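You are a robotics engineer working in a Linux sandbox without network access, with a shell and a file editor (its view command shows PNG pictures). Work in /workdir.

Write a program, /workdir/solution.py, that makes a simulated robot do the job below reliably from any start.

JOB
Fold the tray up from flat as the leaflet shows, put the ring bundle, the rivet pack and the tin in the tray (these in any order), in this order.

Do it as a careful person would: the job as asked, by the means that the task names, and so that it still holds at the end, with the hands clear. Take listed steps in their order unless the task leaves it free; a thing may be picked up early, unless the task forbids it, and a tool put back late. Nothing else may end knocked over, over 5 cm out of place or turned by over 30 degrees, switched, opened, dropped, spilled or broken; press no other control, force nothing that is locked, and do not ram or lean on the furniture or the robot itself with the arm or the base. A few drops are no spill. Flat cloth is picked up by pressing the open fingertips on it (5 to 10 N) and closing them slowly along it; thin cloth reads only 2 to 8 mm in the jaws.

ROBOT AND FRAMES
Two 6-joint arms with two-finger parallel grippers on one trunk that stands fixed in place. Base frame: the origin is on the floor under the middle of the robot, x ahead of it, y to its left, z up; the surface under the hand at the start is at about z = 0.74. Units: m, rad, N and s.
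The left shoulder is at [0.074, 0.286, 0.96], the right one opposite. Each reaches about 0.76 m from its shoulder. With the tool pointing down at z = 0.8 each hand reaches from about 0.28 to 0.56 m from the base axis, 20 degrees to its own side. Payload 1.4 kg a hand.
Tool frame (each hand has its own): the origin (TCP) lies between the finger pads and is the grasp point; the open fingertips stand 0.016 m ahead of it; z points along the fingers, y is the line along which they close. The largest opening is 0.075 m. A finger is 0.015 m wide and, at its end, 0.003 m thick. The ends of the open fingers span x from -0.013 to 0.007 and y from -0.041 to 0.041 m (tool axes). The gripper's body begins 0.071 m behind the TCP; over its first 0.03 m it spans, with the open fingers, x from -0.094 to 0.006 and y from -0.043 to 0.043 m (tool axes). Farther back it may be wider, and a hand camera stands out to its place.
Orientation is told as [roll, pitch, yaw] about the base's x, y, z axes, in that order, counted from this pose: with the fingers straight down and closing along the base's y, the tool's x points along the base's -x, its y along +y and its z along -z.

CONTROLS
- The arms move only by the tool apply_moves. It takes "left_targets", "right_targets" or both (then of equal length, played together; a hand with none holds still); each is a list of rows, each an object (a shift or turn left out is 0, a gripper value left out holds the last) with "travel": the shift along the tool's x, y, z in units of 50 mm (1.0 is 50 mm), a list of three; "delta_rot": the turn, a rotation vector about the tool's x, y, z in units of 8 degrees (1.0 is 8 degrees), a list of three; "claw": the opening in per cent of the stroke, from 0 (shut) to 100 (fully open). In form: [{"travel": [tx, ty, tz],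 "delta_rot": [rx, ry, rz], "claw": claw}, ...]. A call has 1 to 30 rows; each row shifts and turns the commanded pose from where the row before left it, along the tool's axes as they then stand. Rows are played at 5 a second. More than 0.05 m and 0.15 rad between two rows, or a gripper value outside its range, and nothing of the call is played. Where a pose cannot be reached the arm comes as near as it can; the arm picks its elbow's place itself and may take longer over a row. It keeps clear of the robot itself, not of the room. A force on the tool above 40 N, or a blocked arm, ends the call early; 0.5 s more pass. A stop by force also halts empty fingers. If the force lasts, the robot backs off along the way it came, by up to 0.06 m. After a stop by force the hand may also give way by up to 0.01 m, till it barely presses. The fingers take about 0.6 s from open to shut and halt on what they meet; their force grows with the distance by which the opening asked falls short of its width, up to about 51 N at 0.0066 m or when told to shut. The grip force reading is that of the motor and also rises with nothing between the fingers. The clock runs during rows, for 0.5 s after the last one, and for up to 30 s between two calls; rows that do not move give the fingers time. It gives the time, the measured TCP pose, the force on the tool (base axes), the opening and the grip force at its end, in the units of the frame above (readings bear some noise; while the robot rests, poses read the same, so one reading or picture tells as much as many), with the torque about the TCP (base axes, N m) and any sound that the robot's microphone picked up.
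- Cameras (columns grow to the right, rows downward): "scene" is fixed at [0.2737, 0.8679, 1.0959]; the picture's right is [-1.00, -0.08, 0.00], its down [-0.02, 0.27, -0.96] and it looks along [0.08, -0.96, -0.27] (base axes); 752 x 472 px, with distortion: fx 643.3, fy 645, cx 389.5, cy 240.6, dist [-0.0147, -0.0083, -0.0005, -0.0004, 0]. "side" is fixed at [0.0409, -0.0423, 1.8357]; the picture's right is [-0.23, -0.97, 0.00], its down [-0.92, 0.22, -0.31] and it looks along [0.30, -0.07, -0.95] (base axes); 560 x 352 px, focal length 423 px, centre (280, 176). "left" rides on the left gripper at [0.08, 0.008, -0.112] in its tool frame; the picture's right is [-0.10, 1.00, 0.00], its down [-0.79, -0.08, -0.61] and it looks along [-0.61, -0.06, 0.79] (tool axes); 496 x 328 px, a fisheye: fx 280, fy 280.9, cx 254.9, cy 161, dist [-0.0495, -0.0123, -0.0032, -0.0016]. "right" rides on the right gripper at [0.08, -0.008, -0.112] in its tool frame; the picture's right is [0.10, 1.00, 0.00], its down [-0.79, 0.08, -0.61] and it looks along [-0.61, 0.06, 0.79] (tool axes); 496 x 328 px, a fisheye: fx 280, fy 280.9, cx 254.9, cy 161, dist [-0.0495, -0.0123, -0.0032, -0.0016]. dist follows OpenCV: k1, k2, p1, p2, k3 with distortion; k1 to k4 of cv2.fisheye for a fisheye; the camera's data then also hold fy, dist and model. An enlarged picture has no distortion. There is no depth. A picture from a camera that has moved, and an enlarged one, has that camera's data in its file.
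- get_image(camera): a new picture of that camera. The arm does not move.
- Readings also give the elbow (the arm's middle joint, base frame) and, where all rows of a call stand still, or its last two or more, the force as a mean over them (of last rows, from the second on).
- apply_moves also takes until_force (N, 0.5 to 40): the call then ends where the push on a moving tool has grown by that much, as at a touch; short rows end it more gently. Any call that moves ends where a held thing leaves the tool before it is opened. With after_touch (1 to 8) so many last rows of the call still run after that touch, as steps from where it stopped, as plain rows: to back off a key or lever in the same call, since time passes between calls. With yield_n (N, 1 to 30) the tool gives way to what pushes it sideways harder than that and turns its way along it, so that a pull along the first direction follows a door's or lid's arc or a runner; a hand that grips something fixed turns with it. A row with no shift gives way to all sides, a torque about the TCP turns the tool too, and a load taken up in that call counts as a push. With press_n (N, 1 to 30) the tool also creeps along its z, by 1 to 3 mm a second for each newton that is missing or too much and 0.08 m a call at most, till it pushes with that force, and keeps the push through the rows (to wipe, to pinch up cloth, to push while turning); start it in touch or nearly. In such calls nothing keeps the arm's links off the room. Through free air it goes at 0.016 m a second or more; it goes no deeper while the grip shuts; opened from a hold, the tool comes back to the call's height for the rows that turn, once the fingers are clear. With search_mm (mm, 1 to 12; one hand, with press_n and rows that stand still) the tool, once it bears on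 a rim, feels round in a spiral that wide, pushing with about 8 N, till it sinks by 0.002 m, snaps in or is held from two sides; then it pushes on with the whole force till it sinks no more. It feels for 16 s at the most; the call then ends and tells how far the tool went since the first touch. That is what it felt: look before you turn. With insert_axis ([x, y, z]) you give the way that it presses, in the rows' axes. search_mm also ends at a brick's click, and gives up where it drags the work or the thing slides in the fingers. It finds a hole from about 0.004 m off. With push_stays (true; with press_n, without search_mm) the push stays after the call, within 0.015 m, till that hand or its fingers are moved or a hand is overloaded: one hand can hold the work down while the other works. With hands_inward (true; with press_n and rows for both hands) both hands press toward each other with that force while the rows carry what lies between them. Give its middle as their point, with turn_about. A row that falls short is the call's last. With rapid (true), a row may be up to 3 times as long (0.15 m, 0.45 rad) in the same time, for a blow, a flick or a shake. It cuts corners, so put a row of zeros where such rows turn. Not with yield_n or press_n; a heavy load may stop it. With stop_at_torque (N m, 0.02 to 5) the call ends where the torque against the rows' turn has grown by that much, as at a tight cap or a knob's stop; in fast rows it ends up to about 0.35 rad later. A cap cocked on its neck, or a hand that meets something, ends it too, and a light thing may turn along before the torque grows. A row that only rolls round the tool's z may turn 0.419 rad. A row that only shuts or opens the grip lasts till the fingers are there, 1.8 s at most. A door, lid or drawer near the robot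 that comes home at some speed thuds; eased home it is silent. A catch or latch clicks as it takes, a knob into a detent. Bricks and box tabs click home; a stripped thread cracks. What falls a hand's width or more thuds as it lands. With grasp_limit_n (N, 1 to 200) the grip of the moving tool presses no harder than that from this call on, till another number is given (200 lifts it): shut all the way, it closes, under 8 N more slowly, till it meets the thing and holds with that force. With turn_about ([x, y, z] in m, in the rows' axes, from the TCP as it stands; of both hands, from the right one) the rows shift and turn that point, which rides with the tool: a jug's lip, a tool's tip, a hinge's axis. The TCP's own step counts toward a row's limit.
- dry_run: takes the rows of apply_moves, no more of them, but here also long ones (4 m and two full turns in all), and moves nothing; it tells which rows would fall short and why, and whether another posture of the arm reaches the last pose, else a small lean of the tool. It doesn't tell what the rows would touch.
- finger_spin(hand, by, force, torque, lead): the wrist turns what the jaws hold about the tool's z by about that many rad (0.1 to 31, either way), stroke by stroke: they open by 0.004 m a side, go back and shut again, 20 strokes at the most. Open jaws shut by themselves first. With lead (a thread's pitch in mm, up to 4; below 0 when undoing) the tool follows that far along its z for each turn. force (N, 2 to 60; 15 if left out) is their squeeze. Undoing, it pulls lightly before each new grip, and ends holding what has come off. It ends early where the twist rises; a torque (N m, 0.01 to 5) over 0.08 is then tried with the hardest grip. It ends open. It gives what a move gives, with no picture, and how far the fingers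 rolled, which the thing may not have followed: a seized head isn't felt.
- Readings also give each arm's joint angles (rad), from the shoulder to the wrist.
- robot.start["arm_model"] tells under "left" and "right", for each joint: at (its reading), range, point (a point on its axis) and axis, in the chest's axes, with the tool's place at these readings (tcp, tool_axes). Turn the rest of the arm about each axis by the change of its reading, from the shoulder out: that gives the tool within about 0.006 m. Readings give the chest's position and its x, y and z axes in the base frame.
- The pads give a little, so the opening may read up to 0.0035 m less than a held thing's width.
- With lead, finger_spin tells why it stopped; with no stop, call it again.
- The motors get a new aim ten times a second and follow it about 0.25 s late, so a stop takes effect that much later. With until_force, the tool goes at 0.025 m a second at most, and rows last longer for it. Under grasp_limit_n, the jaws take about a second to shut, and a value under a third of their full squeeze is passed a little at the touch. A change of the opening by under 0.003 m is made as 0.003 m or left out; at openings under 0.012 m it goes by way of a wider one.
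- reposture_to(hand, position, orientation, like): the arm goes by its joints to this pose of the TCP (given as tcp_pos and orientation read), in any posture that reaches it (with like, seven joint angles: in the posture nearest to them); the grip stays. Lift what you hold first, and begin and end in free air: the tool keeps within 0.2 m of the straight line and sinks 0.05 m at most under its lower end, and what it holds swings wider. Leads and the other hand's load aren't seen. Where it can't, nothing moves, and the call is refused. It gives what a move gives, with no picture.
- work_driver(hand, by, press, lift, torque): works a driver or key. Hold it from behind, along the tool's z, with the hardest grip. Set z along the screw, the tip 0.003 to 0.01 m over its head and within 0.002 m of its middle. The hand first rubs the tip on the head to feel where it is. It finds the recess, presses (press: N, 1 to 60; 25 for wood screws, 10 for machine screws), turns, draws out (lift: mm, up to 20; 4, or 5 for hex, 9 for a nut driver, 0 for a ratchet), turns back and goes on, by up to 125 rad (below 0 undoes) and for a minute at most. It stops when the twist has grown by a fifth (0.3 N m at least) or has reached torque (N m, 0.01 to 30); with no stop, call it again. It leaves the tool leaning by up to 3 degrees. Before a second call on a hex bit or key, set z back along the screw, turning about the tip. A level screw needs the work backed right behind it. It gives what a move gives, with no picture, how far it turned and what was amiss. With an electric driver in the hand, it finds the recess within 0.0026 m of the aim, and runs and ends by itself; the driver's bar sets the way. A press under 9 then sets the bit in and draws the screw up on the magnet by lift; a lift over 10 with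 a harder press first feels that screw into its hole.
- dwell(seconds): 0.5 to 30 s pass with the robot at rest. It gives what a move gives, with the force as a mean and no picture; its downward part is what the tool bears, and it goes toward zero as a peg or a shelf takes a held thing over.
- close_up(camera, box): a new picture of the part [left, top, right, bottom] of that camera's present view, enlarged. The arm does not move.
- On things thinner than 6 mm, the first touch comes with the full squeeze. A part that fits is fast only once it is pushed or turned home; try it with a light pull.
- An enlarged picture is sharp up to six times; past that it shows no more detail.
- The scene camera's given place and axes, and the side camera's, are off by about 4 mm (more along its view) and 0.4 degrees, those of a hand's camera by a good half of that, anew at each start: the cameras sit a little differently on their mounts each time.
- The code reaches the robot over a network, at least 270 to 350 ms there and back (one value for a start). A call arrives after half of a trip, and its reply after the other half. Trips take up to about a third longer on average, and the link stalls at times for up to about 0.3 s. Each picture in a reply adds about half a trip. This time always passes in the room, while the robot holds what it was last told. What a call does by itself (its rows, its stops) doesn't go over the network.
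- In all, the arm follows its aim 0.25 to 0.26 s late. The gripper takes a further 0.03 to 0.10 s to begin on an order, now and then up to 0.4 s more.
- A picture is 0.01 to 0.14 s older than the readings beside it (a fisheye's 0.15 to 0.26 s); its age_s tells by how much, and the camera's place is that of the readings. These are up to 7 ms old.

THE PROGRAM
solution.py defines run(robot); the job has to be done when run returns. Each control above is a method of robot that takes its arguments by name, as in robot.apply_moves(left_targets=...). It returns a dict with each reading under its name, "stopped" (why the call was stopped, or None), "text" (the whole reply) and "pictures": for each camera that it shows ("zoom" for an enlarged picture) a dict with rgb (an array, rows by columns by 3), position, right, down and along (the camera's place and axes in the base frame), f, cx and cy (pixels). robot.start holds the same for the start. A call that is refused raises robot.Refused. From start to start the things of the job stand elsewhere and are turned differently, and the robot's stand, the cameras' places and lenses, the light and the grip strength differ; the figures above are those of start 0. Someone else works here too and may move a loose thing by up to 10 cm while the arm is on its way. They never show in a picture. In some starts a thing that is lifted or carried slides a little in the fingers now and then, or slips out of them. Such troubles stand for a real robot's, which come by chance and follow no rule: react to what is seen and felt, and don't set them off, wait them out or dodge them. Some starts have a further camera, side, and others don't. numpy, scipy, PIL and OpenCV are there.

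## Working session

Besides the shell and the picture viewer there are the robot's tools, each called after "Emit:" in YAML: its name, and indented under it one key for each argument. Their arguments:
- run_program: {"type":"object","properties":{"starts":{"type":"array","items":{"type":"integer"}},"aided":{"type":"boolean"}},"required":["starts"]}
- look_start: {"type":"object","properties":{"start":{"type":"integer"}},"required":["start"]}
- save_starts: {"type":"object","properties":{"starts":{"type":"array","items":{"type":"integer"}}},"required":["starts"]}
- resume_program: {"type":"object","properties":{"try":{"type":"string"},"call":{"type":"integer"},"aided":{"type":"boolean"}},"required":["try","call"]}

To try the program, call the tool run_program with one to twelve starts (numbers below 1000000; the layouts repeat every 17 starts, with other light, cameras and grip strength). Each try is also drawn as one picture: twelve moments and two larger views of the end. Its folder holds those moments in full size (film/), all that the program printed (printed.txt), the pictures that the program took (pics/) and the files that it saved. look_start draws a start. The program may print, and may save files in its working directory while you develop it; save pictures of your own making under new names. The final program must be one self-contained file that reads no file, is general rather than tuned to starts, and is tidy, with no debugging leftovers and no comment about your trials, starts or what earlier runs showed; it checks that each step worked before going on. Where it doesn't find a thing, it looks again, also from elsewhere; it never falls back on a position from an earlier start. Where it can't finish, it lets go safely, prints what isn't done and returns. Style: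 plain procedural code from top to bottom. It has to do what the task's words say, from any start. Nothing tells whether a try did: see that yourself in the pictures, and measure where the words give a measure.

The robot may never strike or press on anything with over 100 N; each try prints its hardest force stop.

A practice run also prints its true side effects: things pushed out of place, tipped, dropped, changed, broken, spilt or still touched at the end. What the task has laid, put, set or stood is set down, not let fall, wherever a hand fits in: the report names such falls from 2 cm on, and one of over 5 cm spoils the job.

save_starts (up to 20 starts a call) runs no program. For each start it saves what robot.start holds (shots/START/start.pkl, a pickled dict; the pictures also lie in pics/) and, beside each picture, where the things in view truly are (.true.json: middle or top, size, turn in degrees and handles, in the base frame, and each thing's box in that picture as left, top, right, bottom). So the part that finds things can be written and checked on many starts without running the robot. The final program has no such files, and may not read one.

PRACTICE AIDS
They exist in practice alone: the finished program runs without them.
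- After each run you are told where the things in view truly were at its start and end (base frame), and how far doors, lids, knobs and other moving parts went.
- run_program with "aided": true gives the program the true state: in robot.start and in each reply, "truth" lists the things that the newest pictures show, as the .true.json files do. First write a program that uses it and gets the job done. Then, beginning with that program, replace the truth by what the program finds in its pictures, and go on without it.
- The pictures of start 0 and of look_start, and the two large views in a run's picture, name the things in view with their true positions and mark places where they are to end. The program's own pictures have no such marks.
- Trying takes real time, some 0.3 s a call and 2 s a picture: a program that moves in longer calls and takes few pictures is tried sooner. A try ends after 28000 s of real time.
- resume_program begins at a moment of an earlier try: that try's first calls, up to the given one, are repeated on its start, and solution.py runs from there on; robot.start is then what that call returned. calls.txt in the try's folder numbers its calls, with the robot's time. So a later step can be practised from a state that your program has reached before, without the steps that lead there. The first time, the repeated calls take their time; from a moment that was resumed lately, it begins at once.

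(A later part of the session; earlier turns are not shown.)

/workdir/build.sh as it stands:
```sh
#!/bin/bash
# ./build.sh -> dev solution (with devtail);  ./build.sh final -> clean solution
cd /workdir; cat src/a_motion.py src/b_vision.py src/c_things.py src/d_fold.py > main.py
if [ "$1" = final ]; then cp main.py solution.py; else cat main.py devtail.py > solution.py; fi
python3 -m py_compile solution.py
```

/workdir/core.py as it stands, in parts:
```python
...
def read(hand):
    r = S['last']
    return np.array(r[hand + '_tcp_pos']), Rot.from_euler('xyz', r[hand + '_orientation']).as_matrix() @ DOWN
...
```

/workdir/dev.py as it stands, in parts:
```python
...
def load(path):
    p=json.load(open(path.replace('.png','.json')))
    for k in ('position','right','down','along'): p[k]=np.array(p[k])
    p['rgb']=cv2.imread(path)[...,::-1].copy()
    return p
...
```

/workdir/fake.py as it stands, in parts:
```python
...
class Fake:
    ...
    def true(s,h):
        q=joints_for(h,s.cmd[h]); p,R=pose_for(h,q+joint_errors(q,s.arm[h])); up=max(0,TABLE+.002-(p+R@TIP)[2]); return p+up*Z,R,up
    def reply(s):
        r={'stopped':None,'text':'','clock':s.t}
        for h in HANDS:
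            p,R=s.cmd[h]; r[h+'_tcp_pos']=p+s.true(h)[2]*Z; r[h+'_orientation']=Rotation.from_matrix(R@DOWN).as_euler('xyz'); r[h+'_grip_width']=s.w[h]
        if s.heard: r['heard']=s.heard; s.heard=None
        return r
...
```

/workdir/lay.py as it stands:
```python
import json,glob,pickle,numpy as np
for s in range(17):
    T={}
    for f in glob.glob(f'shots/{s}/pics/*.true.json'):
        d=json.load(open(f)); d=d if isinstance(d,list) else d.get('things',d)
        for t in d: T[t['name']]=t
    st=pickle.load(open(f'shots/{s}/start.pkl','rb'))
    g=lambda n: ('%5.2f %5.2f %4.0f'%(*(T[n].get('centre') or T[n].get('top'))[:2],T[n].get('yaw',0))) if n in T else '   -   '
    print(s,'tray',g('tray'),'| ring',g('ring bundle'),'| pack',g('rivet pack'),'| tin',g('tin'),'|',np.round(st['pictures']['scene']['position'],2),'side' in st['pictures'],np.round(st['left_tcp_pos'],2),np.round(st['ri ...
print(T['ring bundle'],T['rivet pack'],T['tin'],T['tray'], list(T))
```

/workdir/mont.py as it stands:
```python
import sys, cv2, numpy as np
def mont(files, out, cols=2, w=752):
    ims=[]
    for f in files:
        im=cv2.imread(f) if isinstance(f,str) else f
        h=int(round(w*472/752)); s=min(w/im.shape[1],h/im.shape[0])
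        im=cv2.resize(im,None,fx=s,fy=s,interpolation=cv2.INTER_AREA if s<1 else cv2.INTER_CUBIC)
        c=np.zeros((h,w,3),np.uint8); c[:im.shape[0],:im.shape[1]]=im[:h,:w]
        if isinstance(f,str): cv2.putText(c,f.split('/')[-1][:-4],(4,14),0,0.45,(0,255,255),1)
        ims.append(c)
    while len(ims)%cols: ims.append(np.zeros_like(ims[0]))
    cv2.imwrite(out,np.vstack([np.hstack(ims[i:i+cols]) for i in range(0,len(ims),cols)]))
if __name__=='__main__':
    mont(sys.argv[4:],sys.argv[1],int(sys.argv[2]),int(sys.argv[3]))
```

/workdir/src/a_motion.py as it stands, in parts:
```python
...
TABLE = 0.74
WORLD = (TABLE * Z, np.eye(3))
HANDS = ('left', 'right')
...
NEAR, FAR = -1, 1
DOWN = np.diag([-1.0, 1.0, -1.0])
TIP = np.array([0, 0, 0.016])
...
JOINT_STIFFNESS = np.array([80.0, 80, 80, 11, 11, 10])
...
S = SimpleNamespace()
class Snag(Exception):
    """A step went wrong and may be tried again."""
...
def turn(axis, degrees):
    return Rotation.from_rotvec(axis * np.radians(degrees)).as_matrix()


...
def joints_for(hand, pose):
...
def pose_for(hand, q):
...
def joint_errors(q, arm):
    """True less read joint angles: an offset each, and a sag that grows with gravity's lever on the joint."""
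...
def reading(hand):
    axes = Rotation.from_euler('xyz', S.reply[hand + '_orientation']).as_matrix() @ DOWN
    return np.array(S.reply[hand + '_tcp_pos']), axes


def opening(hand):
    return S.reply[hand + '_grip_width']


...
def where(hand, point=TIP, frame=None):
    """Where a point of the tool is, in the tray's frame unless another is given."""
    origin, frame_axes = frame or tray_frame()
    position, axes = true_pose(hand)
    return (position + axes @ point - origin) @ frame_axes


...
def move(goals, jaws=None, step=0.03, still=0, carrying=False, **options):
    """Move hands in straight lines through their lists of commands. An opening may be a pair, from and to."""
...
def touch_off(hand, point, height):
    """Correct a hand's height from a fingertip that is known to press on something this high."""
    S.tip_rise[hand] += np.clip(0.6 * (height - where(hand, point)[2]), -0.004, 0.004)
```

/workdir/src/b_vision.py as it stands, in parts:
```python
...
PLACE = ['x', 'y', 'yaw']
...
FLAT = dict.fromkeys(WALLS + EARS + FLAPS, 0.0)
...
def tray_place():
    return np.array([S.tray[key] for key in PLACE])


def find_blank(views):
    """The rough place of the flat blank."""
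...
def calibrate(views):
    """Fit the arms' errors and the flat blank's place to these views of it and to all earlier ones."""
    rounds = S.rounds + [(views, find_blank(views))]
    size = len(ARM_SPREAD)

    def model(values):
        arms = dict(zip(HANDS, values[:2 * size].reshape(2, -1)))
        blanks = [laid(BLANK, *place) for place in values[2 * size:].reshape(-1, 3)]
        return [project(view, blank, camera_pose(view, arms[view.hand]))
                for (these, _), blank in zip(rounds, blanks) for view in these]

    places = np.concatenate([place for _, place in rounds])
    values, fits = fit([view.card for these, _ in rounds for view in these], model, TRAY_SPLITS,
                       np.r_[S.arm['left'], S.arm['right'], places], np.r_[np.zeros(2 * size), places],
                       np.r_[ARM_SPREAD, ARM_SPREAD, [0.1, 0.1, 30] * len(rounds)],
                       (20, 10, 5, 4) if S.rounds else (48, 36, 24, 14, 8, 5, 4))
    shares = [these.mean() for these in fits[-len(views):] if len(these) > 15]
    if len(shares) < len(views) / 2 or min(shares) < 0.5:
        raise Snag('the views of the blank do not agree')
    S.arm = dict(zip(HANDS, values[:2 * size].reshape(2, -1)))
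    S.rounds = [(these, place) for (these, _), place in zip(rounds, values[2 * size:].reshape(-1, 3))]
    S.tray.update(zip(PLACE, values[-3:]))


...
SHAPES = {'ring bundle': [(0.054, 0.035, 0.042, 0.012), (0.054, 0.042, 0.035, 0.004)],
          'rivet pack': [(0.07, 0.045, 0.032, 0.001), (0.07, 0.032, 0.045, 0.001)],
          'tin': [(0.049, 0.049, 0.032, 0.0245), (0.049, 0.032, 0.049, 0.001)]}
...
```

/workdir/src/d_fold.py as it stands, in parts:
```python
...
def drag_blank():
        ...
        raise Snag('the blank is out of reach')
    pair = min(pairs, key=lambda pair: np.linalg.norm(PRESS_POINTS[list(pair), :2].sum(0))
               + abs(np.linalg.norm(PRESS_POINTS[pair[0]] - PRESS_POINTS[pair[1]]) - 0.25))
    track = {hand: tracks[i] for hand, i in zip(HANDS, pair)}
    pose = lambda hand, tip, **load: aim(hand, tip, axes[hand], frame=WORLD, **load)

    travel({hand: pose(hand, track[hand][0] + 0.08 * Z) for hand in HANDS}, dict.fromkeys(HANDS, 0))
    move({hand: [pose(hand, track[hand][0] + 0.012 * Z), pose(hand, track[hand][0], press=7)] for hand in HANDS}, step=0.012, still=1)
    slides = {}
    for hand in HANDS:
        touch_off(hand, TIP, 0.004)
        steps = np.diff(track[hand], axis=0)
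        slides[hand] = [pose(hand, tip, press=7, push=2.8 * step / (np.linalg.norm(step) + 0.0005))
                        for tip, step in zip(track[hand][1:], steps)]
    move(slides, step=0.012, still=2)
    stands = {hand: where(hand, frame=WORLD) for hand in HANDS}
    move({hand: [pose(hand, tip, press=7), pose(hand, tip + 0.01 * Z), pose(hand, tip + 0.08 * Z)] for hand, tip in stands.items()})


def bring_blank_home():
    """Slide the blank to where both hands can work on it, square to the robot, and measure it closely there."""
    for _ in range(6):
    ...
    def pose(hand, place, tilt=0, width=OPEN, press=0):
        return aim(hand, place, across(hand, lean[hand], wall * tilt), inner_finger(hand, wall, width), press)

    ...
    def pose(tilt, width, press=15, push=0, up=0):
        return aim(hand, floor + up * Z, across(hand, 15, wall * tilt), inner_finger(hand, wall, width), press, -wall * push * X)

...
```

```bash
cd /workdir && cat fake.py && python3 lay.py; pgrep -af fake.py; ls runs | tail -5; nproc
```

```text
import sys,pickle,json,time,inspect,collections
exec(open('main.py').read())
from scipy.spatial.distance import cdist
np.set_printoptions(precision=3,suppress=True,linewidth=200)
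EDGES={0:.19,4:.14,5:.14,15:.14,8:.29,6:.24,13:.24,14:.24,7:.24,16:.24}
def handpts(w):
    g=gripper_parts(w); cam=np.array([(0.08+a,b,-0.112+c) for a in(-.03,.025) for b in(-.025,.025) for c in(-.025,.025)])
    body=np.array(list(product(np.linspace(-.094,.006,5),np.linspace(-.045,.045,4),(-.071,-.1))))
    tube=np.array([(-.044+.035*np.cos(a),.035*np.sin(a),z) for a in np.linspace(0,6.28,9)[:-1] for z in(-.13,-.16,-.2)])
    return np.vstack([g[0][::2],g[1][::2],body,cam,tube])
class Fake:
    class Refused(Exception): pass
    def __init__(s,k,seed=0):
        st=pickle.load(open(f'shots/{k}/start.pkl','rb')); s.pic=st['pictures']; s.start={a:b for a,b in st.items() if a!='pictures'}
        T={t['name']:t for c in ('scene','left','right') for t in json.load(open(f'shots/{k}/pics/000_{c}.true.json'))['things']}
        s.tray=dict(FLAT,x=T['tray']['centre'][0],y=T['tray']['centre'][1],yaw=T['tray']['yaw']%180-90)
        s.things={n:SimpleNamespace(place=np.r_[T[n]['centre'][:2],T[n]['yaw']],shape=SHAPES[n][0],z=0) for n in SHAPES}
        S.chest=np.array([0,0,.96]); S.reply=st; s.cmd={h:reading(h) for h in HANDS}; s.w=dict.fromkeys(HANDS,OPEN)
        s.mount={h:((s.pic[h]['position']-s.cmd[h][0])@s.cmd[h][1],s.cmd[h][1].T@np.column_stack([s.pic[h][a] for a in('right','down','along')])) for h in HANDS}
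        rg=np.random.default_rng(k+seed); s.arm={h:rg.normal(size=17)*ARM_SPREAD*.8 for h in HANDS}; s.edge=EDGES.get(k,.19)
        s.t=0; s.held={}; s.stat=collections.defaultdict(lambda:[9,9,9]); s.limit=200; s.heard=None; s.pics=0; s.bad=set(); s.drag=None
    def true(s,h):
        q=joints_for(h,s.cmd[h]); p,R=pose_for(h,q+joint_errors(q,s.arm[h])); up=max(0,TABLE+.002-(p+R@TIP)[2]); return p+up*Z,R,up
    def reply(s):
        r={'stopped':None,'text':'','clock':s.t}
        for h in HANDS:
            p,R=s.cmd[h]; r[h+'_tcp_pos']=p+s.true(h)[2]*Z; r[h+'_orientation']=Rotation.from_matrix(R@DOWN).as_euler('xyz'); r[h+'_grip_width']=s.w[h]
        if s.heard: r['heard']=s.heard; s.heard=None
        return r
    def dwell(s,seconds): s.t+=seconds; return s.reply()
    def apply_moves(s,grasp_limit_n=None,**tg):
        st=[f for f in inspect.stack(0) if f.function not in('apply_moves','play','move','go','travel','settle','wrap')][0]; tag=f'{st.function}:{st.lineno}'
        s.limit=grasp_limit_n or s.limit; n=len(next(iter(tg.values()))); assert 1<=n<=30,n; s.t+=n*.2+.9
        for i in range(n):
            for k,rows in tg.items():
                h=k[:-8]; r=rows[i]; p,R=s.cmd[h]; assert len(rows)==n
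                assert np.linalg.norm(r['travel'])<=1 and np.linalg.norm(r['delta_rot'])*np.radians(8)<=.15,(tag,r)
                s.cmd[h]=p+R@np.array(r['travel'])*.05,R@Rotation.from_rotvec(np.radians(r['delta_rot'])*8).as_matrix()
                q=joints_for(h,s.cmd[h]); s.stat[tag][0]=min(s.stat[tag][0],(q-JOINT_LOW).min(),(JOINT_HIGH-q).min())
                p,R,up=s.true(h); tip=p+R@TIP
                if 'claw' in r:
                    s.w[h]=r['claw']*.00075
                    if r['claw']==0 and s.limit==9 and tip[2]<.76: s.w[h]=.065
                    if r['claw']>0: 
                        if h in s.held: s.held.pop(h)[0].z=0
                    elif s.limit==GRIP_FORCE:
                        for t in s.things.values():
                            if np.linalg.norm(t.place[:2]-tip[:2])<.012 and tip[2]<.77: s.w[h]=t.shape[1]; s.held[h]=(t,t.place[2]-np.degrees(np.arctan2(R[1,1],R[0,1])),tip[2])
                if h in s.held:
                    t,d,z=s.held[h]; t.place=np.r_[tip[:2],d+np.degrees(np.arctan2(R[1,1],R[0,1]))]; t.z=tip[2]-z
            P={h:s.true(h) for h in HANDS}; pts={h:P[h][0]+handpts(s.w[h])@P[h][1].T for h in HANDS}
            s.stat[tag][1]=min(s.stat[tag][1],cdist(*pts.values()).min())
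            for nme,t in s.things.items():
                if np.min([np.linalg.norm((P[h][0])[:2]-t.place[:2]) for h in HANDS])>.02: s.stat[tag][2]=min(s.stat[tag][2],room(np.vstack(list(pts.values())),[t]))
            tips=np.array([(P[h][0]+P[h][1]@TIP)[:2] for h in HANDS])
            if st.function=='drag_blank' and min(P[h][2] for h in HANDS)>.003:
                if s.drag is not None:
                    a=lambda v:np.degrees(np.arctan2(*(v[0]-v[1])[::-1])); d=a(tips)-a(s.drag)
                    s.tray['x'],s.tray['y']=tips.mean(0)+turn(Z,d)[:2,:2]@([s.tray['x'],s.tray['y']]-s.drag.mean(0)); s.tray['yaw']+=d
                s.drag=tips
            else: s.drag=None
        if st.function=='roll_end' and n==5 and s.w[h]<.004 and s.w[h]>0: s.heard='click, click'; s.tray.update({(p,h):90 for p in END_PANELS}); s.tray.update({w:90 for w in WALLS})
        return s.reply()
    def get_image(s,camera):
        h=camera; s.t+=.5; s.pics+=1; r=s.reply(); pic=dict(s.pic[h]); p=r[h+'_tcp_pos']; R=s.cmd[h][1]; A=R@s.mount[h][1]
        pic.update(position=p+R@s.mount[h][0],right=A[:,0],down=A[:,1],along=A[:,2])
        v=SimpleNamespace(hand=h,joints=joints_for(h,(p,R)),mount=s.mount[h],lens=np.r_[np.array(pic['dist'])[::-1],1],focal=np.array([pic['f'],pic['fy']]),middle=np.array([pic['cx'],pic['cy']]))
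        cam=camera_pose(v,s.arm[h]); im=np.full((328,496,3),(25,35,30),np.uint8); sz=im.shape[:2]
        for x0,y0 in product(np.arange(s.edge,.9,.1),np.arange(-.46,.9,.1)):
            q=np.array([(x0+a,y0+b,TABLE) for a in(0,.05,.102) for b in(0,.05,.102)])
            if ((q-cam[0])@cam[1])[:,2].min()>0.01: im[silhouette(sz,project(v,q,cam))>0]=(190,198,200)
        im[silhouette(sz,project(v,laid(np.vstack(tray_panels(s.tray)),*[s.tray[k] for k in PLACE]),cam),TRAY_SPLITS)>0]=(168,143,110)
        for (n,t),c in zip(s.things.items(),((25,25,25),(40,75,55),(150,55,52))):
            q=laid(body_points(t.shape),*t.place)+t.z*Z
            if ((q-cam[0])@cam[1])[:,2].min()>0.01: im[silhouette(sz,project(v,q,cam))>0]=c
        for part in gripper_parts(s.w[h]): im[silhouette(sz,to_pixels(v,(part-v.mount[0])@v.mount[1]))>0]=45
        pic['rgb']=im; r['pictures']={h:pic}; return r
_look=look
def look(views,moved=None):
    st=inspect.stack(0)[1].function
    if st in('raise_wall','set_wall','turn_ear','crease_top','hold','recentre'):
        F.tray.update(moved)
        if st=='hold': F.tray.update(x=S.tray['x'],y=S.tray['y'],yaw=S.tray['yaw'])
        views=snap([v.hand for v in views]); F.t-=.5*len(views); F.pics-=len(views)
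    t=time.process_time(); _look(views,moved); E.append([abs(S.tray[k]-F.tray[k])*(1000 if k in 'xy' else 1) for k in PLACE]+[max([abs(S.tray[k]-F.tray[k]) for k in moved or PLACE]),time.process_time()-t])
for k in map(int,sys.argv[1:]):
    F=Fake(k); E=[]; t0=time.process_time(); run(F)
    print(k,'sim %.0f cpu %.0f pics %d home %.3f'%(F.t,time.process_time()-t0,F.pics,S.home),'look err',np.round(np.max(E,0),1) if E else '',[np.round((t.place[:2]-[F.tray['x'],F.tray['y']])*1000).tolist() for t in F.things.values()])
    for tag,v in F.stat.items():
        if v[0]<.03 or v[1]<.03 or v[2]<.004: print('    ',tag,np.round(v,3))
0 tray  0.31 -0.03   92 | ring  0.48  0.30  171 | pack  0.54 -0.42  128 | tin  0.26 -0.44 -117 | [0.27 0.87 1.1 ] True [0.27 0.04 0.95] [ 0.28 -0.18  1.02]
1 tray  0.40  0.09  118 | ring  0.42  0.38  173 | pack  0.38 -0.31  -29 | tin  0.52 -0.19  120 | [0.03 0.79 1.06] True [0.29 0.16 0.98] [ 0.26 -0.08  1.01]
2 tray  0.42  0.02 -122 | ring  0.50  0.29  -29 | pack  0.31 -0.34 -124 | tin  0.56 -0.23 -125 | [0.15 0.75 1.13] True [0.26 0.08 0.99] [ 0.31 -0.13  0.95]
3 tray  0.41 -0.08 -113 | ring  0.51  0.22 -107 | pack  0.51 -0.35 -175 | tin  0.33 -0.34    6 | [0.26 0.72 1.24] True [0.27 0.03 0.95] [ 0.3  -0.25  0.95]
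4 tray  0.31 -0.04  -42 | ring  0.45  0.22   24 | pack  0.26 -0.24 -176 | tin  0.45 -0.28  -51 | [0.01 0.01 1.48] True [0.26 0.07 0.97] [ 0.31 -0.24  0.95]
5 tray  0.31  0.00 -117 | ring  0.53  0.25   -6 | pack  0.28 -0.28 -117 | tin  0.37 -0.34  -13 | [0.06 0.75 1.05] True [0.26 0.08 1.  ] [ 0.31 -0.25  0.95]
6 tray  0.49  0.17 -127 | ring  0.36  0.38   74 | pack  0.40 -0.17 -155 | tin  0.36 -0.28  141 | [0.2  0.86 1.28] True [0.34 0.24 0.95] [ 0.32 -0.1   0.95]
7 tray  0.43  0.06 -114 | ring  0.29  0.31   84 | pack  0.55 -0.20 -143 | tin  0.34 -0.24  -54 | [-0.14  0.67  1.28] True [0.34 0.19 0.95] [ 0.32 -0.1   0.98]
8 tray  0.48 -0.01  110 | ring  0.53  0.34  106 | pack  0.38 -0.35  -60 | tin  0.63 -0.27  141 | [0.54 0.9  1.12] True [0.31 0.13 0.95] [ 0.35 -0.18  0.95]
9 tray  0.39  0.05 -114 | ring  0.23  0.24  176 | pack  0.50 -0.15 -112 | tin  0.34 -0.24    1 | [0.14 0.83 1.05] True [0.35 0.19 0.95] [ 0.26 -0.09  1.01]
10 tray  0.42  0.13  117 | ring  0.54  0.49 -161 | pack  0.41 -0.17  124 | tin  0.26 -0.23   53 | [-0.01  1.34  1.15] True [0.28 0.18 1.01] [ 0.27 -0.05  0.95]
11 tray  0.36  0.01  -79 | ring  0.55  0.27  127 | pack  0.51 -0.34 -109 | tin  0.32 -0.25  106 | [0.09 0.7  1.26] True [0.32 0.09 0.95] [ 0.29 -0.17  1.01]
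12 tray  0.39  0.10   20 | ring  0.40  0.45   48 | pack  0.46 -0.26   93 | tin  0.53 -0.06  -35 | [0.2  0.93 1.16] True [0.33 0.22 0.95] [ 0.36 -0.48  0.95]
13 tray  0.44  0.00  -91 | ring  0.34  0.35  -79 | pack  0.61 -0.26  -86 | tin  0.34 -0.29  132 | [-0.08  1.18  1.1 ] True [0.3  0.14 1.  ] [ 0.25 -0.1   1.01]
14 tray  0.44  0.05   78 | ring  0.34  0.39   65 | pack  0.62 -0.02  107 | tin  0.30 -0.17 -164 | [0.36 0.92 1.26] True [0.35 0.18 0.95] [ 0.26 -0.08  0.98]
15 tray  0.32 -0.12  -62 | ring  0.27  0.27   23 | pack  0.50 -0.31  -29 | tin  0.30 -0.35 -127 | [0.54 0.72 1.26] True [0.27 0.03 0.95] [ 0.28 -0.28  1.03]
16 tray  0.44  0.18   88 | ring  0.54  0.39 -111 | pack  0.57 -0.15 -174 | tin  0.48 -0.12  174 | [-0.22  0.96  1.36] True [0.29 0.17 1.02] [ 0.29 -0.41  0.99]
{'name': 'ring bundle', 'centre': [0.541, 0.39, 0.761], 'size': [0.054, 0.035, 0.042], 'yaw': -111.0, 'tilt': 0, 'foot_top_z': [0.74, 0.782], 'box': [367, 144, 401, 173]} {'name': 'rivet pack', 'centre': [0.568, -0.151, 0.756], 'size': [0.07, 0.045, 0.032], 'yaw': -174.0, 'tilt': 0, 'foot_top_z': [0.74, 0.772], 'box': [102, 195, 124, 217]} {'name': 'tin', 'centre': [0.478, -0.117, 0.756], 'size': [0.049, 0.049, 0.032], 'yaw': 174.0, 'tilt': 0, 'foot_top_z': [0.74, 0.772], 'box': [100, 166, 128, 196]} {'name': 'tray', 'centre': [0.442, 0.181, 0.741], 'size': [0.201, 0.132, 0.002], 'yaw': 88.0, 'tilt': 0, 'foot_top_z': [0.74, 0.742], 'box': [193, 80, 326, 169]} ['tray', 'ring bundle', 'tray inside', 'rivet pack', 'tin', 'tray back wall', 'tray left back ear', 'tray right back ear', 'tray left outer wall', 'tray right outer wall', 'tray left wall top', 'tray right wall top', 'tray left inner wall', 'tray right inner wall', 'tray front wall', 'tray left front ear']
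048_start0
049_start0
050_start0
051_start0
052_start0
2
```

```bash
cd /workdir && python3 - <<'E'
s=open('fake.py').read()
s=s.replace("for k in map(int,sys.argv[1:]):","""import os
if os.environ.get('V'):
    _cal=calibrate
    def calibrate(views):
        t=time.process_time(); _cal(views); print('cal',len(views),np.round(tray_place(),3),'true',np.round([F.tray[k] for k in PLACE],3),'cpu %.1f'%(time.process_time()-t),flush=True)
    def fold_tray(): raise Snag('enough')
for k in map(int,sys.argv[1:]):""")
open('fake.py','w').write(s)
E
(V=1 timeout 100 python3 fake.py 0 > f0.txt 2>&1 &) ; V=1 timeout 100 python3 fake.py 12 > f12.txt 2>&1; head -20 f0.txt f12.txt
```

```text
==> f0.txt <==
cal 10 [ 0.312 -0.029  1.994] true [ 0.313 -0.029  2.   ] cpu 1.4
cal 2 [ 0.312 -0.029  2.005] true [ 0.313 -0.029  2.   ] cpu 0.8
cal 2 [0.345 0.004 0.86 ] true [0.346 0.004 0.866] cpu 1.0
cal 2 [ 0.345 -0.006 -0.978] true [ 0.346 -0.006 -0.948] cpu 1.1
cal 2 [0.342 0.004 1.111] true [0.343 0.005 1.125] cpu 1.3
cal 2 [ 0.346 -0.006 -0.921] true [ 0.347 -0.006 -0.852] cpu 1.5
cal 2 [0.342 0.004 1.186] true [0.342 0.005 1.22 ] cpu 1.7
cal 2 [ 0.347 -0.006 -0.869] true [ 0.347 -0.005 -0.813] cpu 1.9
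cal 2 [0.342 0.004 1.182] true [0.342 0.005 1.19 ] cpu 2.2
cal 2 [ 0.347 -0.006 -0.874] true [ 0.347 -0.005 -0.823] cpu 2.8
cal 2 [0.341 0.004 1.172] true [0.342 0.005 1.194] cpu 3.1
cal 2 [ 0.347 -0.006 -0.867] true [ 0.347 -0.005 -0.812] cpu 3.3
cal 2 [0.342 0.004 1.17 ] true [0.342 0.005 1.193] cpu 4.1
cal 2 [ 0.347 -0.006 -0.872] true [ 0.347 -0.005 -0.809] cpu 4.4
cal 2 [0.342 0.004 1.169] true [0.342 0.005 1.2  ] cpu 5.0
cal 2 [ 0.347 -0.006 -0.863] true [ 0.347 -0.005 -0.799] cpu 6.1
cal 2 [0.342 0.004 1.17 ] true [0.342 0.005 1.196] cpu 6.9
cal 2 [ 0.347 -0.006 -0.873] true [ 0.347 -0.005 -0.808] cpu 6.2

==> f12.txt <==
cal 10 [  0.388   0.102 -70.007] true [  0.388   0.101 -70.   ] cpu 1.1
cal 2 [  0.387   0.102 -69.992] true [  0.388   0.101 -70.   ] cpu 0.8
cal 2 [  0.339   0.053 -30.297] true [  0.34    0.052 -30.377] cpu 1.0
cal 2 [0.329 0.008 2.403] true [0.329 0.007 2.328] cpu 1.1
cal 2 [ 0.346 -0.002 -0.288] true [ 0.347 -0.003 -0.33 ] cpu 1.3
cal 2 [0.345 0.005 0.778] true [0.346 0.004 0.69 ] cpu 1.5
cal 2 [ 0.345 -0.003 -0.587] true [ 0.345 -0.004 -0.672] cpu 1.7
cal 2 [0.346 0.005 0.835] true [0.346 0.005 0.792] cpu 1.9
cal 2 [ 0.344 -0.004 -0.755] true [ 0.345 -0.005 -0.83 ] cpu 2.2
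cal 2 [0.346 0.006 0.918] true [0.346 0.005 0.899] cpu 2.4
cal 2 [ 0.344 -0.004 -0.813] true [ 0.344 -0.005 -0.895] cpu 2.7
cal 2 [0.345 0.006 1.012] true [0.346 0.005 0.974] cpu 3.2
cal 2 [ 0.342 -0.004 -0.929] true [ 0.343 -0.005 -0.979] cpu 3.7
cal 2 [0.346 0.006 0.957] true [0.347 0.005 0.918] cpu 4.4
cal 2 [ 0.343 -0.005 -0.982] true [ 0.344 -0.006 -1.038] cpu 4.8
cal 2 [0.345 0.007 1.093] true [0.346 0.006 1.057] cpu 6.2
cal 2 [ 0.342 -0.005 -1.044] true [ 0.342 -0.006 -1.076] cpu 6.5
cal 2 [0.346 0.006 1.081] true [0.347 0.005 1.004] cpu 6.1
cal 2 [ 0.343 -0.005 -1.092] true [ 0.344 -0.006 -1.167] cpu 6.5
Stopped: could not bring the blank to the folding place. Not done: fold the tray; put the ring bundle in the tray; put the rivet pack in the tray; put the tin in the tray.
```

```bash
cd /workdir && grep -n "truth" core.py lib.py steps.py | head -20; cat last.sh lastpics.sh; ls runs/049_start0 runs/049_start0/film | head -40; tail -5 runs/049_start0/log.txt; python3 -c "
import json;d=json.load(open('shots/0/pics/000_left.true.json'));print(d.keys());[print(t) for t in d['things'][:9]]"
```

```text
core.py:120:    for t in S['last'].get('truth', []):
core.py:128:    T = {t['name']: t for t in S['last']['truth']}
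core.py:130:        log('   (no tray in truth)'); return
lib.py:52:    return {''.join(w[0] for w in t['name'].split()[1:]): t['now'] for t in r.get('truth', []) if 'now' in t}
lib.py:157:def tray_truth():
lib.py:158:    t = [t for t in S['last']['truth'] if t['name'] == 'tray'][0]
lib.py:191:    T = {t['name']: t for t in S['last']['truth']}
steps.py:215:    known = ('truth', 'text', 'pictures', 'stopped', 'clock', 'chest', 'arm_model')
steps.py:250:    a = angles(); T = {t['name']: t for t in S['last']['truth']}; t = T.get('tray left inner wall', {})
#!/bin/bash
d=$(ls -d /workdir/runs/* | sort -V | tail -1); echo $d; cut -c1-${1:-220} $d/log.txt $d/printed.txt; ls $d/pics | grep png | grep -v ^000 | tr '\n' ' '
#!/bin/bash
d=$(ls -d /workdir/runs/* | sort -V | tail -1); python3 /workdir/mont.py /workdir/pics/m.png ${1:-2} ${2:-600} $(ls $d/pics/*.png | grep -v /000_ | tail -${3:-100})
runs/049_start0:
calls.txt
film
film.png
log.txt
pics
printed.txt
solution.py

runs/049_start0/film:
00_343s.png
01_362s.png
02_362s.png
03_383s.png
04_406s.png
05_428s.png
06_428s.png
07_450s.png
08_476s.png
09_476s.png
10_476s.png
11_476s.png
   TEXT ['heard: click, click']
open     l [5 100 14] F[0 0 0] w40 g0 bw=90 rbe=90 rfe=90 riw=91 row=90 rwt=88
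up       l [2 101 90] F[1 -0 -1] w40 g0 bw=90 rbe=90 rfe=90 riw=91 row=90 rwt=88
(array([ 0.33 , -0.003]), 1.0)
park [array([ 0., -1.,  0.]), array([-1., -1.,  3.])] calls 49
dict_keys(['time_s', 'things'])
{'name': 'tray', 'centre': [0.313, -0.029, 0.741], 'size': [0.201, 0.132, 0.002], 'yaw': 92.0, 'tilt': 0, 'foot_top_z': [0.74, 0.742], 'box': [107, 12, 289, 134]}
{'name': 'ring bundle', 'centre': [0.479, 0.303, 0.761], 'size': [0.054, 0.035, 0.042], 'yaw': 171.0, 'tilt': 0, 'foot_top_z': [0.74, 0.782], 'box': [408, 142, 441, 183]}
{'name': 'tray inside', 'top': [0.309, -0.029, 0.742], 'size': [0.162, 0.106], 'yaw': 92.0}
{'name': 'rivet pack', 'centre': [0.542, -0.419, 0.756], 'size': [0.07, 0.045, 0.032], 'yaw': 128.0, 'tilt': 0, 'foot_top_z': [0.74, 0.772], 'box': [47, 197, 77, 233]}
{'name': 'tin', 'centre': [0.258, -0.441, 0.756], 'size': [0.049, 0.049, 0.032], 'yaw': -117.0, 'tilt': 0, 'foot_top_z': [0.74, 0.772], 'box': [-17, 90, 8, 129]}
{'name': 'tray right outer wall', 'centre': [0.308, 0.098, 0.741], 'moves': 'turns', 'axis': [1.0, 0.03, 0.0], 'pivot': [0.309, 0.072, 0.741], 'now': 0.0, 'shut_open': [90.0, 0.0], 'box': [278, 5, 333, 113]}
{'name': 'tray right back ear', 'centre': [0.218, 0.096, 0.741], 'handles': [[0.221, 0.121, 0.741]], 'moves': 'turns', 'axis': [1.0, 0.03, 0.0], 'pivot': [0.217, 0.066, 0.741], 'now': 0.0, 'shut_open': [90.0, 0.0], 'box': [270, -31, 333, 15]}
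{'name': 'tray back wall', 'centre': [0.221, -0.032, 0.741], 'moves': 'turns', 'axis': [-0.03, 1.0, 0.0], 'pivot': [0.247, -0.031, 0.741], 'now': 0.0, 'shut_open': [90.0, 0.0], 'box': [98, -29, 278, 52]}
{'name': 'tray right wall top', 'centre': [0.307, 0.126, 0.741], 'moves': 'turns', 'axis': [1.0, 0.03, 0.0], 'pivot': [0.308, 0.124, 0.741], 'now': 0.0, 'shut_open': [90.0, 0.0], 'box': [320, 11, 336, 106]}
```

```bash
cd /workdir && sed -n 110,140p core.py; sed -n 210,222p steps.py; cat runs/049_start0/calls.txt | tail -3; python3 -c "
import json;d=json.load(open('shots/0/pics/000_scene.true.json'));print([(t['name'],t.get('pivot')) for t in d['things']])"
```

```text
            why = S['last']['stopped'] or short[0]
            log('   STOP', why[:200])
            for h in (HANDS if 'blocked' in why else goals): S['cmd'][h] = read(h)
            return False
    S['cmd'].update(at)
    return True
def go(hand, poses, claw=None, **kw):
    return move({hand: poses}, None if claw is None else {hand: claw}, **kw)
def angles():
    out = {}
    for t in S['last'].get('truth', []):
        if 'now' in t: out[''.join(w[0] for w in t['name'].split()[1:])] = t['now']
    return out
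def show(tag, hand, at=TIP):
    r = S['last']; f = lambda v, k=1, d=0: ' '.join('%.*f' % (d, x * k) for x in v)
    an = ' '.join('%s=%.0f' % kv for kv in sorted(angles().items()) if abs(kv[1]) > 2 and (not S.get('watch') or kv[0] in S['watch']))
    log(f"{tag:8s} {hand[0]} [{f(where(hand, at), 1000)}] F[{f(r.get(hand + '_mean force', r[hand + '_force']))}] w{width(hand) * 1000:.0f} g{squeeze(hand):.0f}", an)
def locate():
    T = {t['name']: t for t in S['last']['truth']}
    if 'tray' not in T:
        log('   (no tray in truth)'); return
    c = np.array(T['tray']['centre']); c[2] = TABLE
    S['tray'] = (c, rot(Z, T['tray']['yaw'] % 180 - 90))
    return np.round(c[:2], 3), T['tray']['yaw'] % 180 - 90
def project(p, X):
    c = (np.asarray(X) - p['position']) @ np.column_stack([p['right'], p['down'], p['along']])
    return np.array([c[0] / c[2] * p['f'] + p['cx'], c[1] / c[2] * p['f'] + p['cy']])
def peek(x, size=0.3, cam='scene'):
    if cam not in S: S[cam] = S['robot'].start.get('pictures', {}).get(cam) or S['robot'].get_image(camera=cam)['pictures'][cam]
    p = S[cam]; x = S['tray'][0] + S['tray'][1] @ x; c = project(p, x); r = size / 2 * p['f'] / np.linalg.norm(x - p['position'])
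    H, W = p['rgb'].shape[:2]
def let_go(hand, n):
    a, R, M = S['hold']
    go(hand, [aim(hand, a, R, M)], 0.05, still=1)
    go(hand, [aim(hand, a + [0, SIDE[hand] * 0.02, 0.08], R, M)]); log(locate())
def extra():
    known = ('truth', 'text', 'pictures', 'stopped', 'clock', 'chest', 'arm_model')
    e = {k: v for k, v in S['last'].items() if not k.startswith(('left', 'right') + known)}
    if e: log('   EXTRA', e)
    t = [l for l in S['last']['text'].split('\n') if not l.startswith(('left', 'right', 'clock', 'chest'))]
    if any(t): log('   TEXT', t)
def held(hand, deg=0, tilt=0, press=0):
    """the holder's pose: wall upright + tilt, tray pitched about the holder's end"""
    n, u = S['held']; s = SIDE[hand]; M = np.array([0.002, 0, 0.016])
193 473.0 s apply_moves
194 475.5 s apply_moves
195 475.9 s get_image
[('tray', None), ('ring bundle', None), ('tray inside', None), ('rivet pack', None), ('tin', None), ('tray right outer wall', [0.309, 0.072, 0.741]), ('tray right back ear', [0.217, 0.066, 0.741]), ('tray back wall', [0.247, -0.031, 0.741]), ('tray right wall top', [0.308, 0.124, 0.741]), ('tray right inner wall', [0.307, 0.129, 0.741]), ('tray right front ear', [0.402, 0.073, 0.741]), ('tray front wall', [0.379, -0.027, 0.741]), ('tray left wall top', [0.318, -0.182, 0.741]), ('tray left outer wall', [0.316, -0.13, 0.741]), ('tray left inner wall', [0.318, -0.186, 0.741]), ('tray left back ear', [0.223, -0.13, 0.741])]
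```

```bash
cd /workdir && python3 - <<'E'
s=open('src/d_fold.py').read()
old=s[s.index("    slides = {}\n"):s.index("    stands = {hand: where")]
new='''    slides = {}
    for hand in HANDS:
        touch_off(hand, TIP, 0.004)
        track[hand] = track[hand] + (where(hand, frame=WORLD) - track[hand][0]) * [1, 1, 0]
        steps = np.diff(track[hand], axis=0)
        slides[hand] = [pose(hand, tip, press=7, push=2.2 * step / (np.linalg.norm(step) + 0.0005))
                        for tip, step in zip(track[hand][1:], steps)]
    move(slides, step=0.012, still=1)
    for _ in range(3):
        short = {hand: (track[hand][-1] - where(hand, frame=WORLD)) * [1, 1, 0] for hand in HANDS}
        if max(map(np.linalg.norm, short.values())) > 0.004:
            move({hand: [(S.command[hand][0] + short[hand], S.command[hand][1])] for hand in HANDS}, step=0.012, still=1)
'''
s=s.replace(old,new)
open('src/d_fold.py','w').write(s)
s=open('src/b_vision.py').read()
s=s.replace('''views of it and to all earlier ones."""
    rounds = S.rounds + [(views, find_blank(views))]''','''views of it and to earlier ones."""
    rounds = S.rounds[:1] + S.rounds[1:][-3:] + [(views, find_blank(views))]''')
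open('src/b_vision.py','w').write(s)
E
cat > devtail.py <<'E'


# ================================================================ DEV TAIL
import inspect, os, pickle, time, traceback
DEV = dict(stop_after=None, clock=1100, tries=None, resume=None)
exec(open('/workdir/devcfg.py').read())
_LOG = open('log.txt', 'a', buffering=1)
_N = [0]
class Enough(BaseException): pass
def log(*a): _LOG.write(' '.join(str(x) for x in a) + '\n')
def _f(v, k=1, d=0): return ' '.join('%.*f' % (d, x * k) for x in v)
def _truth(): return {t['name']: t for t in S.reply.get('truth') or []}
def _tplace():
    t = _truth().get('tray')
    return None if not t else np.array([t['centre'][0], t['centre'][1], t['yaw'] % 180 - 90])
def _tangles():
    T, out = _truth(), {}
    if 'tray' not in T: return out
    p = _tplace()
    for n, t in T.items():
        if 'now' not in t: continue
        loc = (np.array(t['pivot'])[:2] - p[:2]) @ turn(Z, p[2])[:2, :2]
        wall, end = (FAR if loc[0] > 0 else NEAR), ('left' if loc[1] > 0 else 'right')
        if 'ear' in n: out['ear', wall, end] = t['now']
        elif 'outer' in n: out['outer', end] = t['now']
        elif 'top' in n: out['top', end] = t['now']
        elif 'inner' in n: out['inner', end] = t['now']
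        else: out['wall', wall] = t['now']
    return out
def _kn(k): return k[0][0].upper() + ''.join({NEAR: 'n', FAR: 'f', 'left': 'L', 'right': 'R'}[x] for x in k[1:])
def _ang(d): return ' '.join('%s=%.0f' % (_kn(k), d[k]) for k in FLAT if k in d and abs(d[k]) > 2)
def _tag():
    st = [f for f in inspect.stack(0) if not f.function.startswith(('_', '<')) and f.function not in ('play', 'move', 'go', 'travel', 'settle', 'set_down', 'bite', 'tilt_up', 'release', 'note', 'snap')]
    return '%s:%d' % (st[0].function, st[0].lineno)
def _pl(p): return '-' if p is None else '%.0f %.0f %.1f' % (p[0] * 1000, p[1] * 1000, p[2])
_note = note
def note(reply):
    _N[0] += 1
    return _note(reply)
_play = play
def play(paths, jaws, **options):
    before = S.clicks
    res = _play(paths, jaws, **options)
    r = S.reply
    fr = None if S.folding else WORLD
    log('%4.0f #%d %-16s' % (r['clock'], _N[0], _tag()),
        ' | '.join('%s[%s] F[%s] w%.0f e%.0f' % (h[0], _f(where(h, frame=fr), 1000), _f(r.get(h + '_mean force', r[h + '_force'])), opening(h) * 1000,
                                               1000 * np.linalg.norm(reading(h)[0] - S.command[h][0])) for h in paths),
        _ang(_tangles()), '@' + _pl(_tplace()), ('HEARD ' + str(r.get('heard'))) if 'heard:' in r['text'] else '', ('STOP ' + res[1][:160]) if res[1] else '')
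    if r['clock'] > DEV['clock']: raise Enough
    return res
_read_view = read_view
def read_view(hand, picture):
    v = _read_view(hand, picture)
    v.raw = dict(hand=hand, picture={k: x for k, x in picture.items()}, reply={k: x for k, x in S.reply.items() if k not in ('pictures', 'text', 'arm_model')},
                 arm={h: a.copy() for h, a in S.arm.items()}, tip_rise=dict(S.tip_rise), casts={h: list(c[:-1] if h == hand else c) for h, c in S.casts.items()}, n=_N[0])
    v.raw['picture']['rgb'] = cv2.imencode('.png', picture['rgb'])[1]
    return v
def _dump(kind, views, **kw):
    with open('views.pkl', 'ab') as f: pickle.dump(dict(kind=kind, views=[v.raw for v in views], tray=dict(S.tray), n=_N[0], tplace=_tplace(), tangles=_tangles(), truth=_truth(), **kw), f)
_calibrate = calibrate
def calibrate(views):
    _dump('cal', views); t = time.process_time()
    try: _calibrate(views)
    finally: log('  CAL', len(views), _pl(tray_place()), 'true', _pl(_tplace()), *['%s[%s]' % (h[0], _f(np.degrees(S.arm[h][:11]), 1, 1)) for h in HANDS], 'cpu %.1f' % (time.process_time() - t))
_fit_tray = fit_tray
def fit_tray(*a):
    res = _fit_tray(*a); _Q.append(res[1]); return res
_Q = []
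_look = look
def look(views, moved=None):
    _dump('look', views, moved=moved); del _Q[:]
    try: _look(views, moved)
    finally: log('  LOOK', _tag(), 'q', _f(_Q, 1, 2), _pl(tray_place()), _ang(S.tray), ' TRUE', _pl(_tplace()), _ang(_tangles()))
_spot = spot
def spot(name, views):
    _dump('spot', views, name=name)
    s = _spot(name, views); t = _truth().get(name)
    log('  SPOT', name, len(views), '-' if not s else '%s m%.2f %s' % (_pl(s.place * [1, 1, 0] + [0, 0, s.place[2] % 180]), s.merit, '' if s.shape == SHAPES[name][0] else 'LYING'),
        'true', '-' if not t else '%s tilt %s' % (_pl([*t['centre'][:2], t['yaw'] % 180]), t['tilt']))
    return s
_persist = persist
def persist(what, step, *arguments, tries=3):
    def _step(*a):
        log('== %s %s  clock %.0f call %d' % (step.__name__, a, S.reply['clock'], _N[0]))
        with open('state_%03d.pkl' % _N[0], 'wb') as f:
            pickle.dump({k: (v if k != 'things' else v) for k, v in S.__dict__.items() if k not in ('robot', 'reply', 'rounds')}, f)
        try: ok = step(*a)
        except (Snag, S.robot.Refused) as e:
            log('!! SNAG', step.__name__, str(e)[:200]); raise
        if not ok: log('!! NOT YET', step.__name__)
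        return ok
    _persist(what, _step, *arguments, tries=min(tries, DEV['tries'] or 99))
    if DEV['stop_after'] == (step.__name__,) + arguments: raise Enough
_run = run
def run(robot):
    t = time.time()
    try: (DEV['resume'] or _run)(robot)
    except Enough: log('ENOUGH')
    except Exception: log('CRASH', traceback.format_exc()); print('CRASH')
    log('END clock %.0f real %.0f cpu %.0f home %.3f' % (S.reply['clock'], time.time() - t, time.process_time(), S.__dict__.get('home', 0)))
E
cat > devcfg.py <<'E'
DEV.update(stop_after=('raise_wall', -1), clock=260, tries=3)
E
./build.sh; (V=1 timeout 100 python3 fake.py 0 > f0.txt 2>&1 &) ; V=1 timeout 100 python3 fake.py 12 > f12.txt 2>&1; head -20 f0.txt f12.txt
```

```text
==> f0.txt <==
cal 10 [ 0.312 -0.029  1.994] true [ 0.313 -0.029  2.   ] cpu 1.1
cal 2 [ 0.312 -0.029  2.005] true [ 0.313 -0.029  2.   ] cpu 0.8
cal 2 [ 0.329 -0.001  0.027] true [ 0.33  -0.001  0.036] cpu 1.0
cal 2 [ 0.33  -0.002  0.057] true [ 0.33  -0.001  0.075] cpu 1.1
cal 2 [ 0.33  -0.002  0.055] true [ 0.33  -0.001  0.084] cpu 1.3
cal 2 [ 0.33  -0.002  0.073] true [ 0.33  -0.001  0.096] cpu 1.3
cal 2 [ 0.33  -0.002  0.062] true [ 0.33  -0.001  0.091] cpu 1.3
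cal 2 [ 0.33  -0.002  0.073] true [ 0.33  -0.001  0.095] cpu 1.3
cal 2 [ 0.33  -0.002  0.062] true [ 0.33  -0.001  0.091] cpu 1.3
cal 2 [ 0.33  -0.002  0.073] true [ 0.33  -0.001  0.095] cpu 1.3
cal 2 [ 0.33  -0.002  0.072] true [ 0.33  -0.001  0.091] cpu 1.3
cal 2 [ 0.33  -0.002  0.069] true [ 0.33  -0.001  0.088] cpu 1.3
cal 2 [ 0.33  -0.002  0.07 ] true [ 0.33  -0.001  0.088] cpu 1.3
cal 2 [ 0.33  -0.002  0.074] true [ 0.33  -0.001  0.086] cpu 1.3
cal 2 [ 0.33  -0.002  0.058] true [ 0.33  -0.001  0.082] cpu 1.3
cal 2 [ 0.33  -0.001  0.082] true [ 0.33  -0.001  0.092] cpu 1.3
cal 2 [ 0.33  -0.002  0.058] true [ 0.33  -0.001  0.081] cpu 1.4
cal 2 [ 0.33  -0.002  0.072] true [ 0.33  -0.001  0.09 ] cpu 1.4
cal 2 [ 0.33  -0.002  0.078] true [ 0.33  -0.001  0.088] cpu 1.3
Stopped: could not bring the blank to the folding place. Not done: fold the tray; put the ring bundle in the tray; put the rivet pack in the tray; put the tin in the tray.

==> f12.txt <==
cal 10 [  0.388   0.102 -70.007] true [  0.388   0.101 -70.   ] cpu 1.1
cal 2 [  0.387   0.102 -69.992] true [  0.388   0.101 -70.   ] cpu 0.8
cal 2 [  0.338   0.051 -34.918] true [  0.339   0.05  -34.983] cpu 1.0
cal 2 [ 0.328  0.008 -2.222] true [ 0.328  0.008 -2.254] cpu 1.1
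cal 2 [ 0.329  0.002 -0.034] true [ 0.329  0.001 -0.073] cpu 1.3
cal 2 [0.329 0.002 0.08 ] true [0.33  0.001 0.031] cpu 1.3
cal 2 [0.329 0.002 0.084] true [0.33  0.001 0.022] cpu 1.3
cal 2 [0.329 0.002 0.111] true [0.329 0.001 0.007] cpu 1.3
cal 2 [0.329 0.002 0.057] true [ 0.33   0.    -0.038] cpu 1.3
cal 2 [0.329 0.002 0.073] true [ 0.329  0.001 -0.034] cpu 1.3
cal 2 [0.329 0.002 0.077] true [ 0.329  0.    -0.045] cpu 1.3
cal 2 [0.329 0.002 0.042] true [ 0.329  0.001 -0.063] cpu 1.3
cal 2 [0.329 0.002 0.07 ] true [ 0.329  0.    -0.046] cpu 1.3
cal 2 [0.329 0.002 0.057] true [ 0.329  0.    -0.059] cpu 1.3
cal 2 [0.329 0.002 0.064] true [ 0.329  0.    -0.058] cpu 1.3
cal 2 [0.329 0.002 0.045] true [ 0.329  0.    -0.066] cpu 1.3
cal 2 [0.329 0.002 0.076] true [ 0.329  0.    -0.056] cpu 1.3
cal 2 [0.329 0.002 0.049] true [ 0.329  0.    -0.074] cpu 1.3
cal 2 [0.329 0.002 0.063] true [ 0.329  0.    -0.069] cpu 1.3
Stopped: could not bring the blank to the folding place. Not done: fold the tray; put the ring bundle in the tray; put the rivet pack in the tray; put the tin in the tray.
```

```bash
cd /workdir && python3 - <<'E'
s=open('fake.py').read()
old=s[s.index("    def true(s,h):"):s.index("        if s.heard: r['heard']")]
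new='''    def bent(s,h):
        q=joints_for(h,s.cmd[h]); tz=lambda q:(lambda p,R:(p+R@TIP)[2])(*pose_for(h,q+joint_errors(q,s.arm[h])))
        up=TABLE+.002-tz(q)
        if up>0:
            for _ in range(2):
                J=np.array([tz(q+1e-5*e)-tz(q) for e in np.eye(6)])/1e-5; d=J/JOINT_STIFFNESS; q=q+d*(TABLE+.002-tz(q))/(J@d)
        return q,max(up,0)
    def true(s,h):
        q,up=s.bent(h); return *pose_for(h,q+joint_errors(q,s.arm[h])),up
    def reply(s):
        r={'stopped':None,'text':'','clock':s.t}
        for h in HANDS:
            p,R=pose_for(h,s.bent(h)[0]); r[h+'_tcp_pos']=p; r[h+'_orientation']=Rotation.from_matrix(R@DOWN).as_euler('xyz'); r[h+'_grip_width']=s.w[h]
'''
s=s.replace(old,new)
open('fake.py','w').write(s)
E
(V=1 timeout 100 python3 fake.py 0 > f0.txt 2>&1 &) ; V=1 timeout 100 python3 fake.py 12 > f12.txt 2>&1; head -12 f0.txt f12.txt
```

```text
==> f0.txt <==
cal 10 [ 0.312 -0.029  1.994] true [ 0.313 -0.029  2.   ] cpu 1.2
cal 2 [ 0.312 -0.029  2.005] true [ 0.313 -0.029  2.   ] cpu 0.8
cal 2 [ 0.354 -0.002  0.216] true [ 0.354 -0.002  0.259] cpu 1.0
cal 12 [ 0.354 -0.002  0.24 ] true [ 0.354 -0.002  0.259] cpu 1.7
Stopped: enough. Not done: fold the tray; put the ring bundle in the tray; put the rivet pack in the tray; put the tin in the tray.
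0 sim 82 cpu 10 pics 28 home 0.355 look err  [[165.0, 283.0], [188.0, -417.0], [-96.0, -439.0]]

==> f12.txt <==
cal 10 [  0.388   0.102 -70.007] true [  0.388   0.101 -70.   ] cpu 1.0
cal 2 [  0.387   0.102 -69.992] true [  0.388   0.101 -70.   ] cpu 0.8
cal 2 [  0.363   0.049 -31.039] true [  0.363   0.048 -31.105] cpu 1.0
cal 2 [0.351 0.005 0.008] true [ 0.351  0.004 -0.042] cpu 1.2
cal 12 [ 0.351  0.004 -0.113] true [ 0.351  0.004 -0.042] cpu 1.8
Stopped: enough. Not done: fold the tray; put the ring bundle in the tray; put the rivet pack in the tray; put the tin in the tray.
12 sim 122 cpu 12 pics 32 home 0.355 look err  [[49.0, 441.0], [69.0, -365.0], [-71.0, -264.0]]
```

```bash
cd /workdir; (nice -n 19 python3 fake.py 1 2 3 4 5 6 7 9 10 11 12 13 15 16 0 > f1.txt 2>&1 &)
```

```text
(no output)
```

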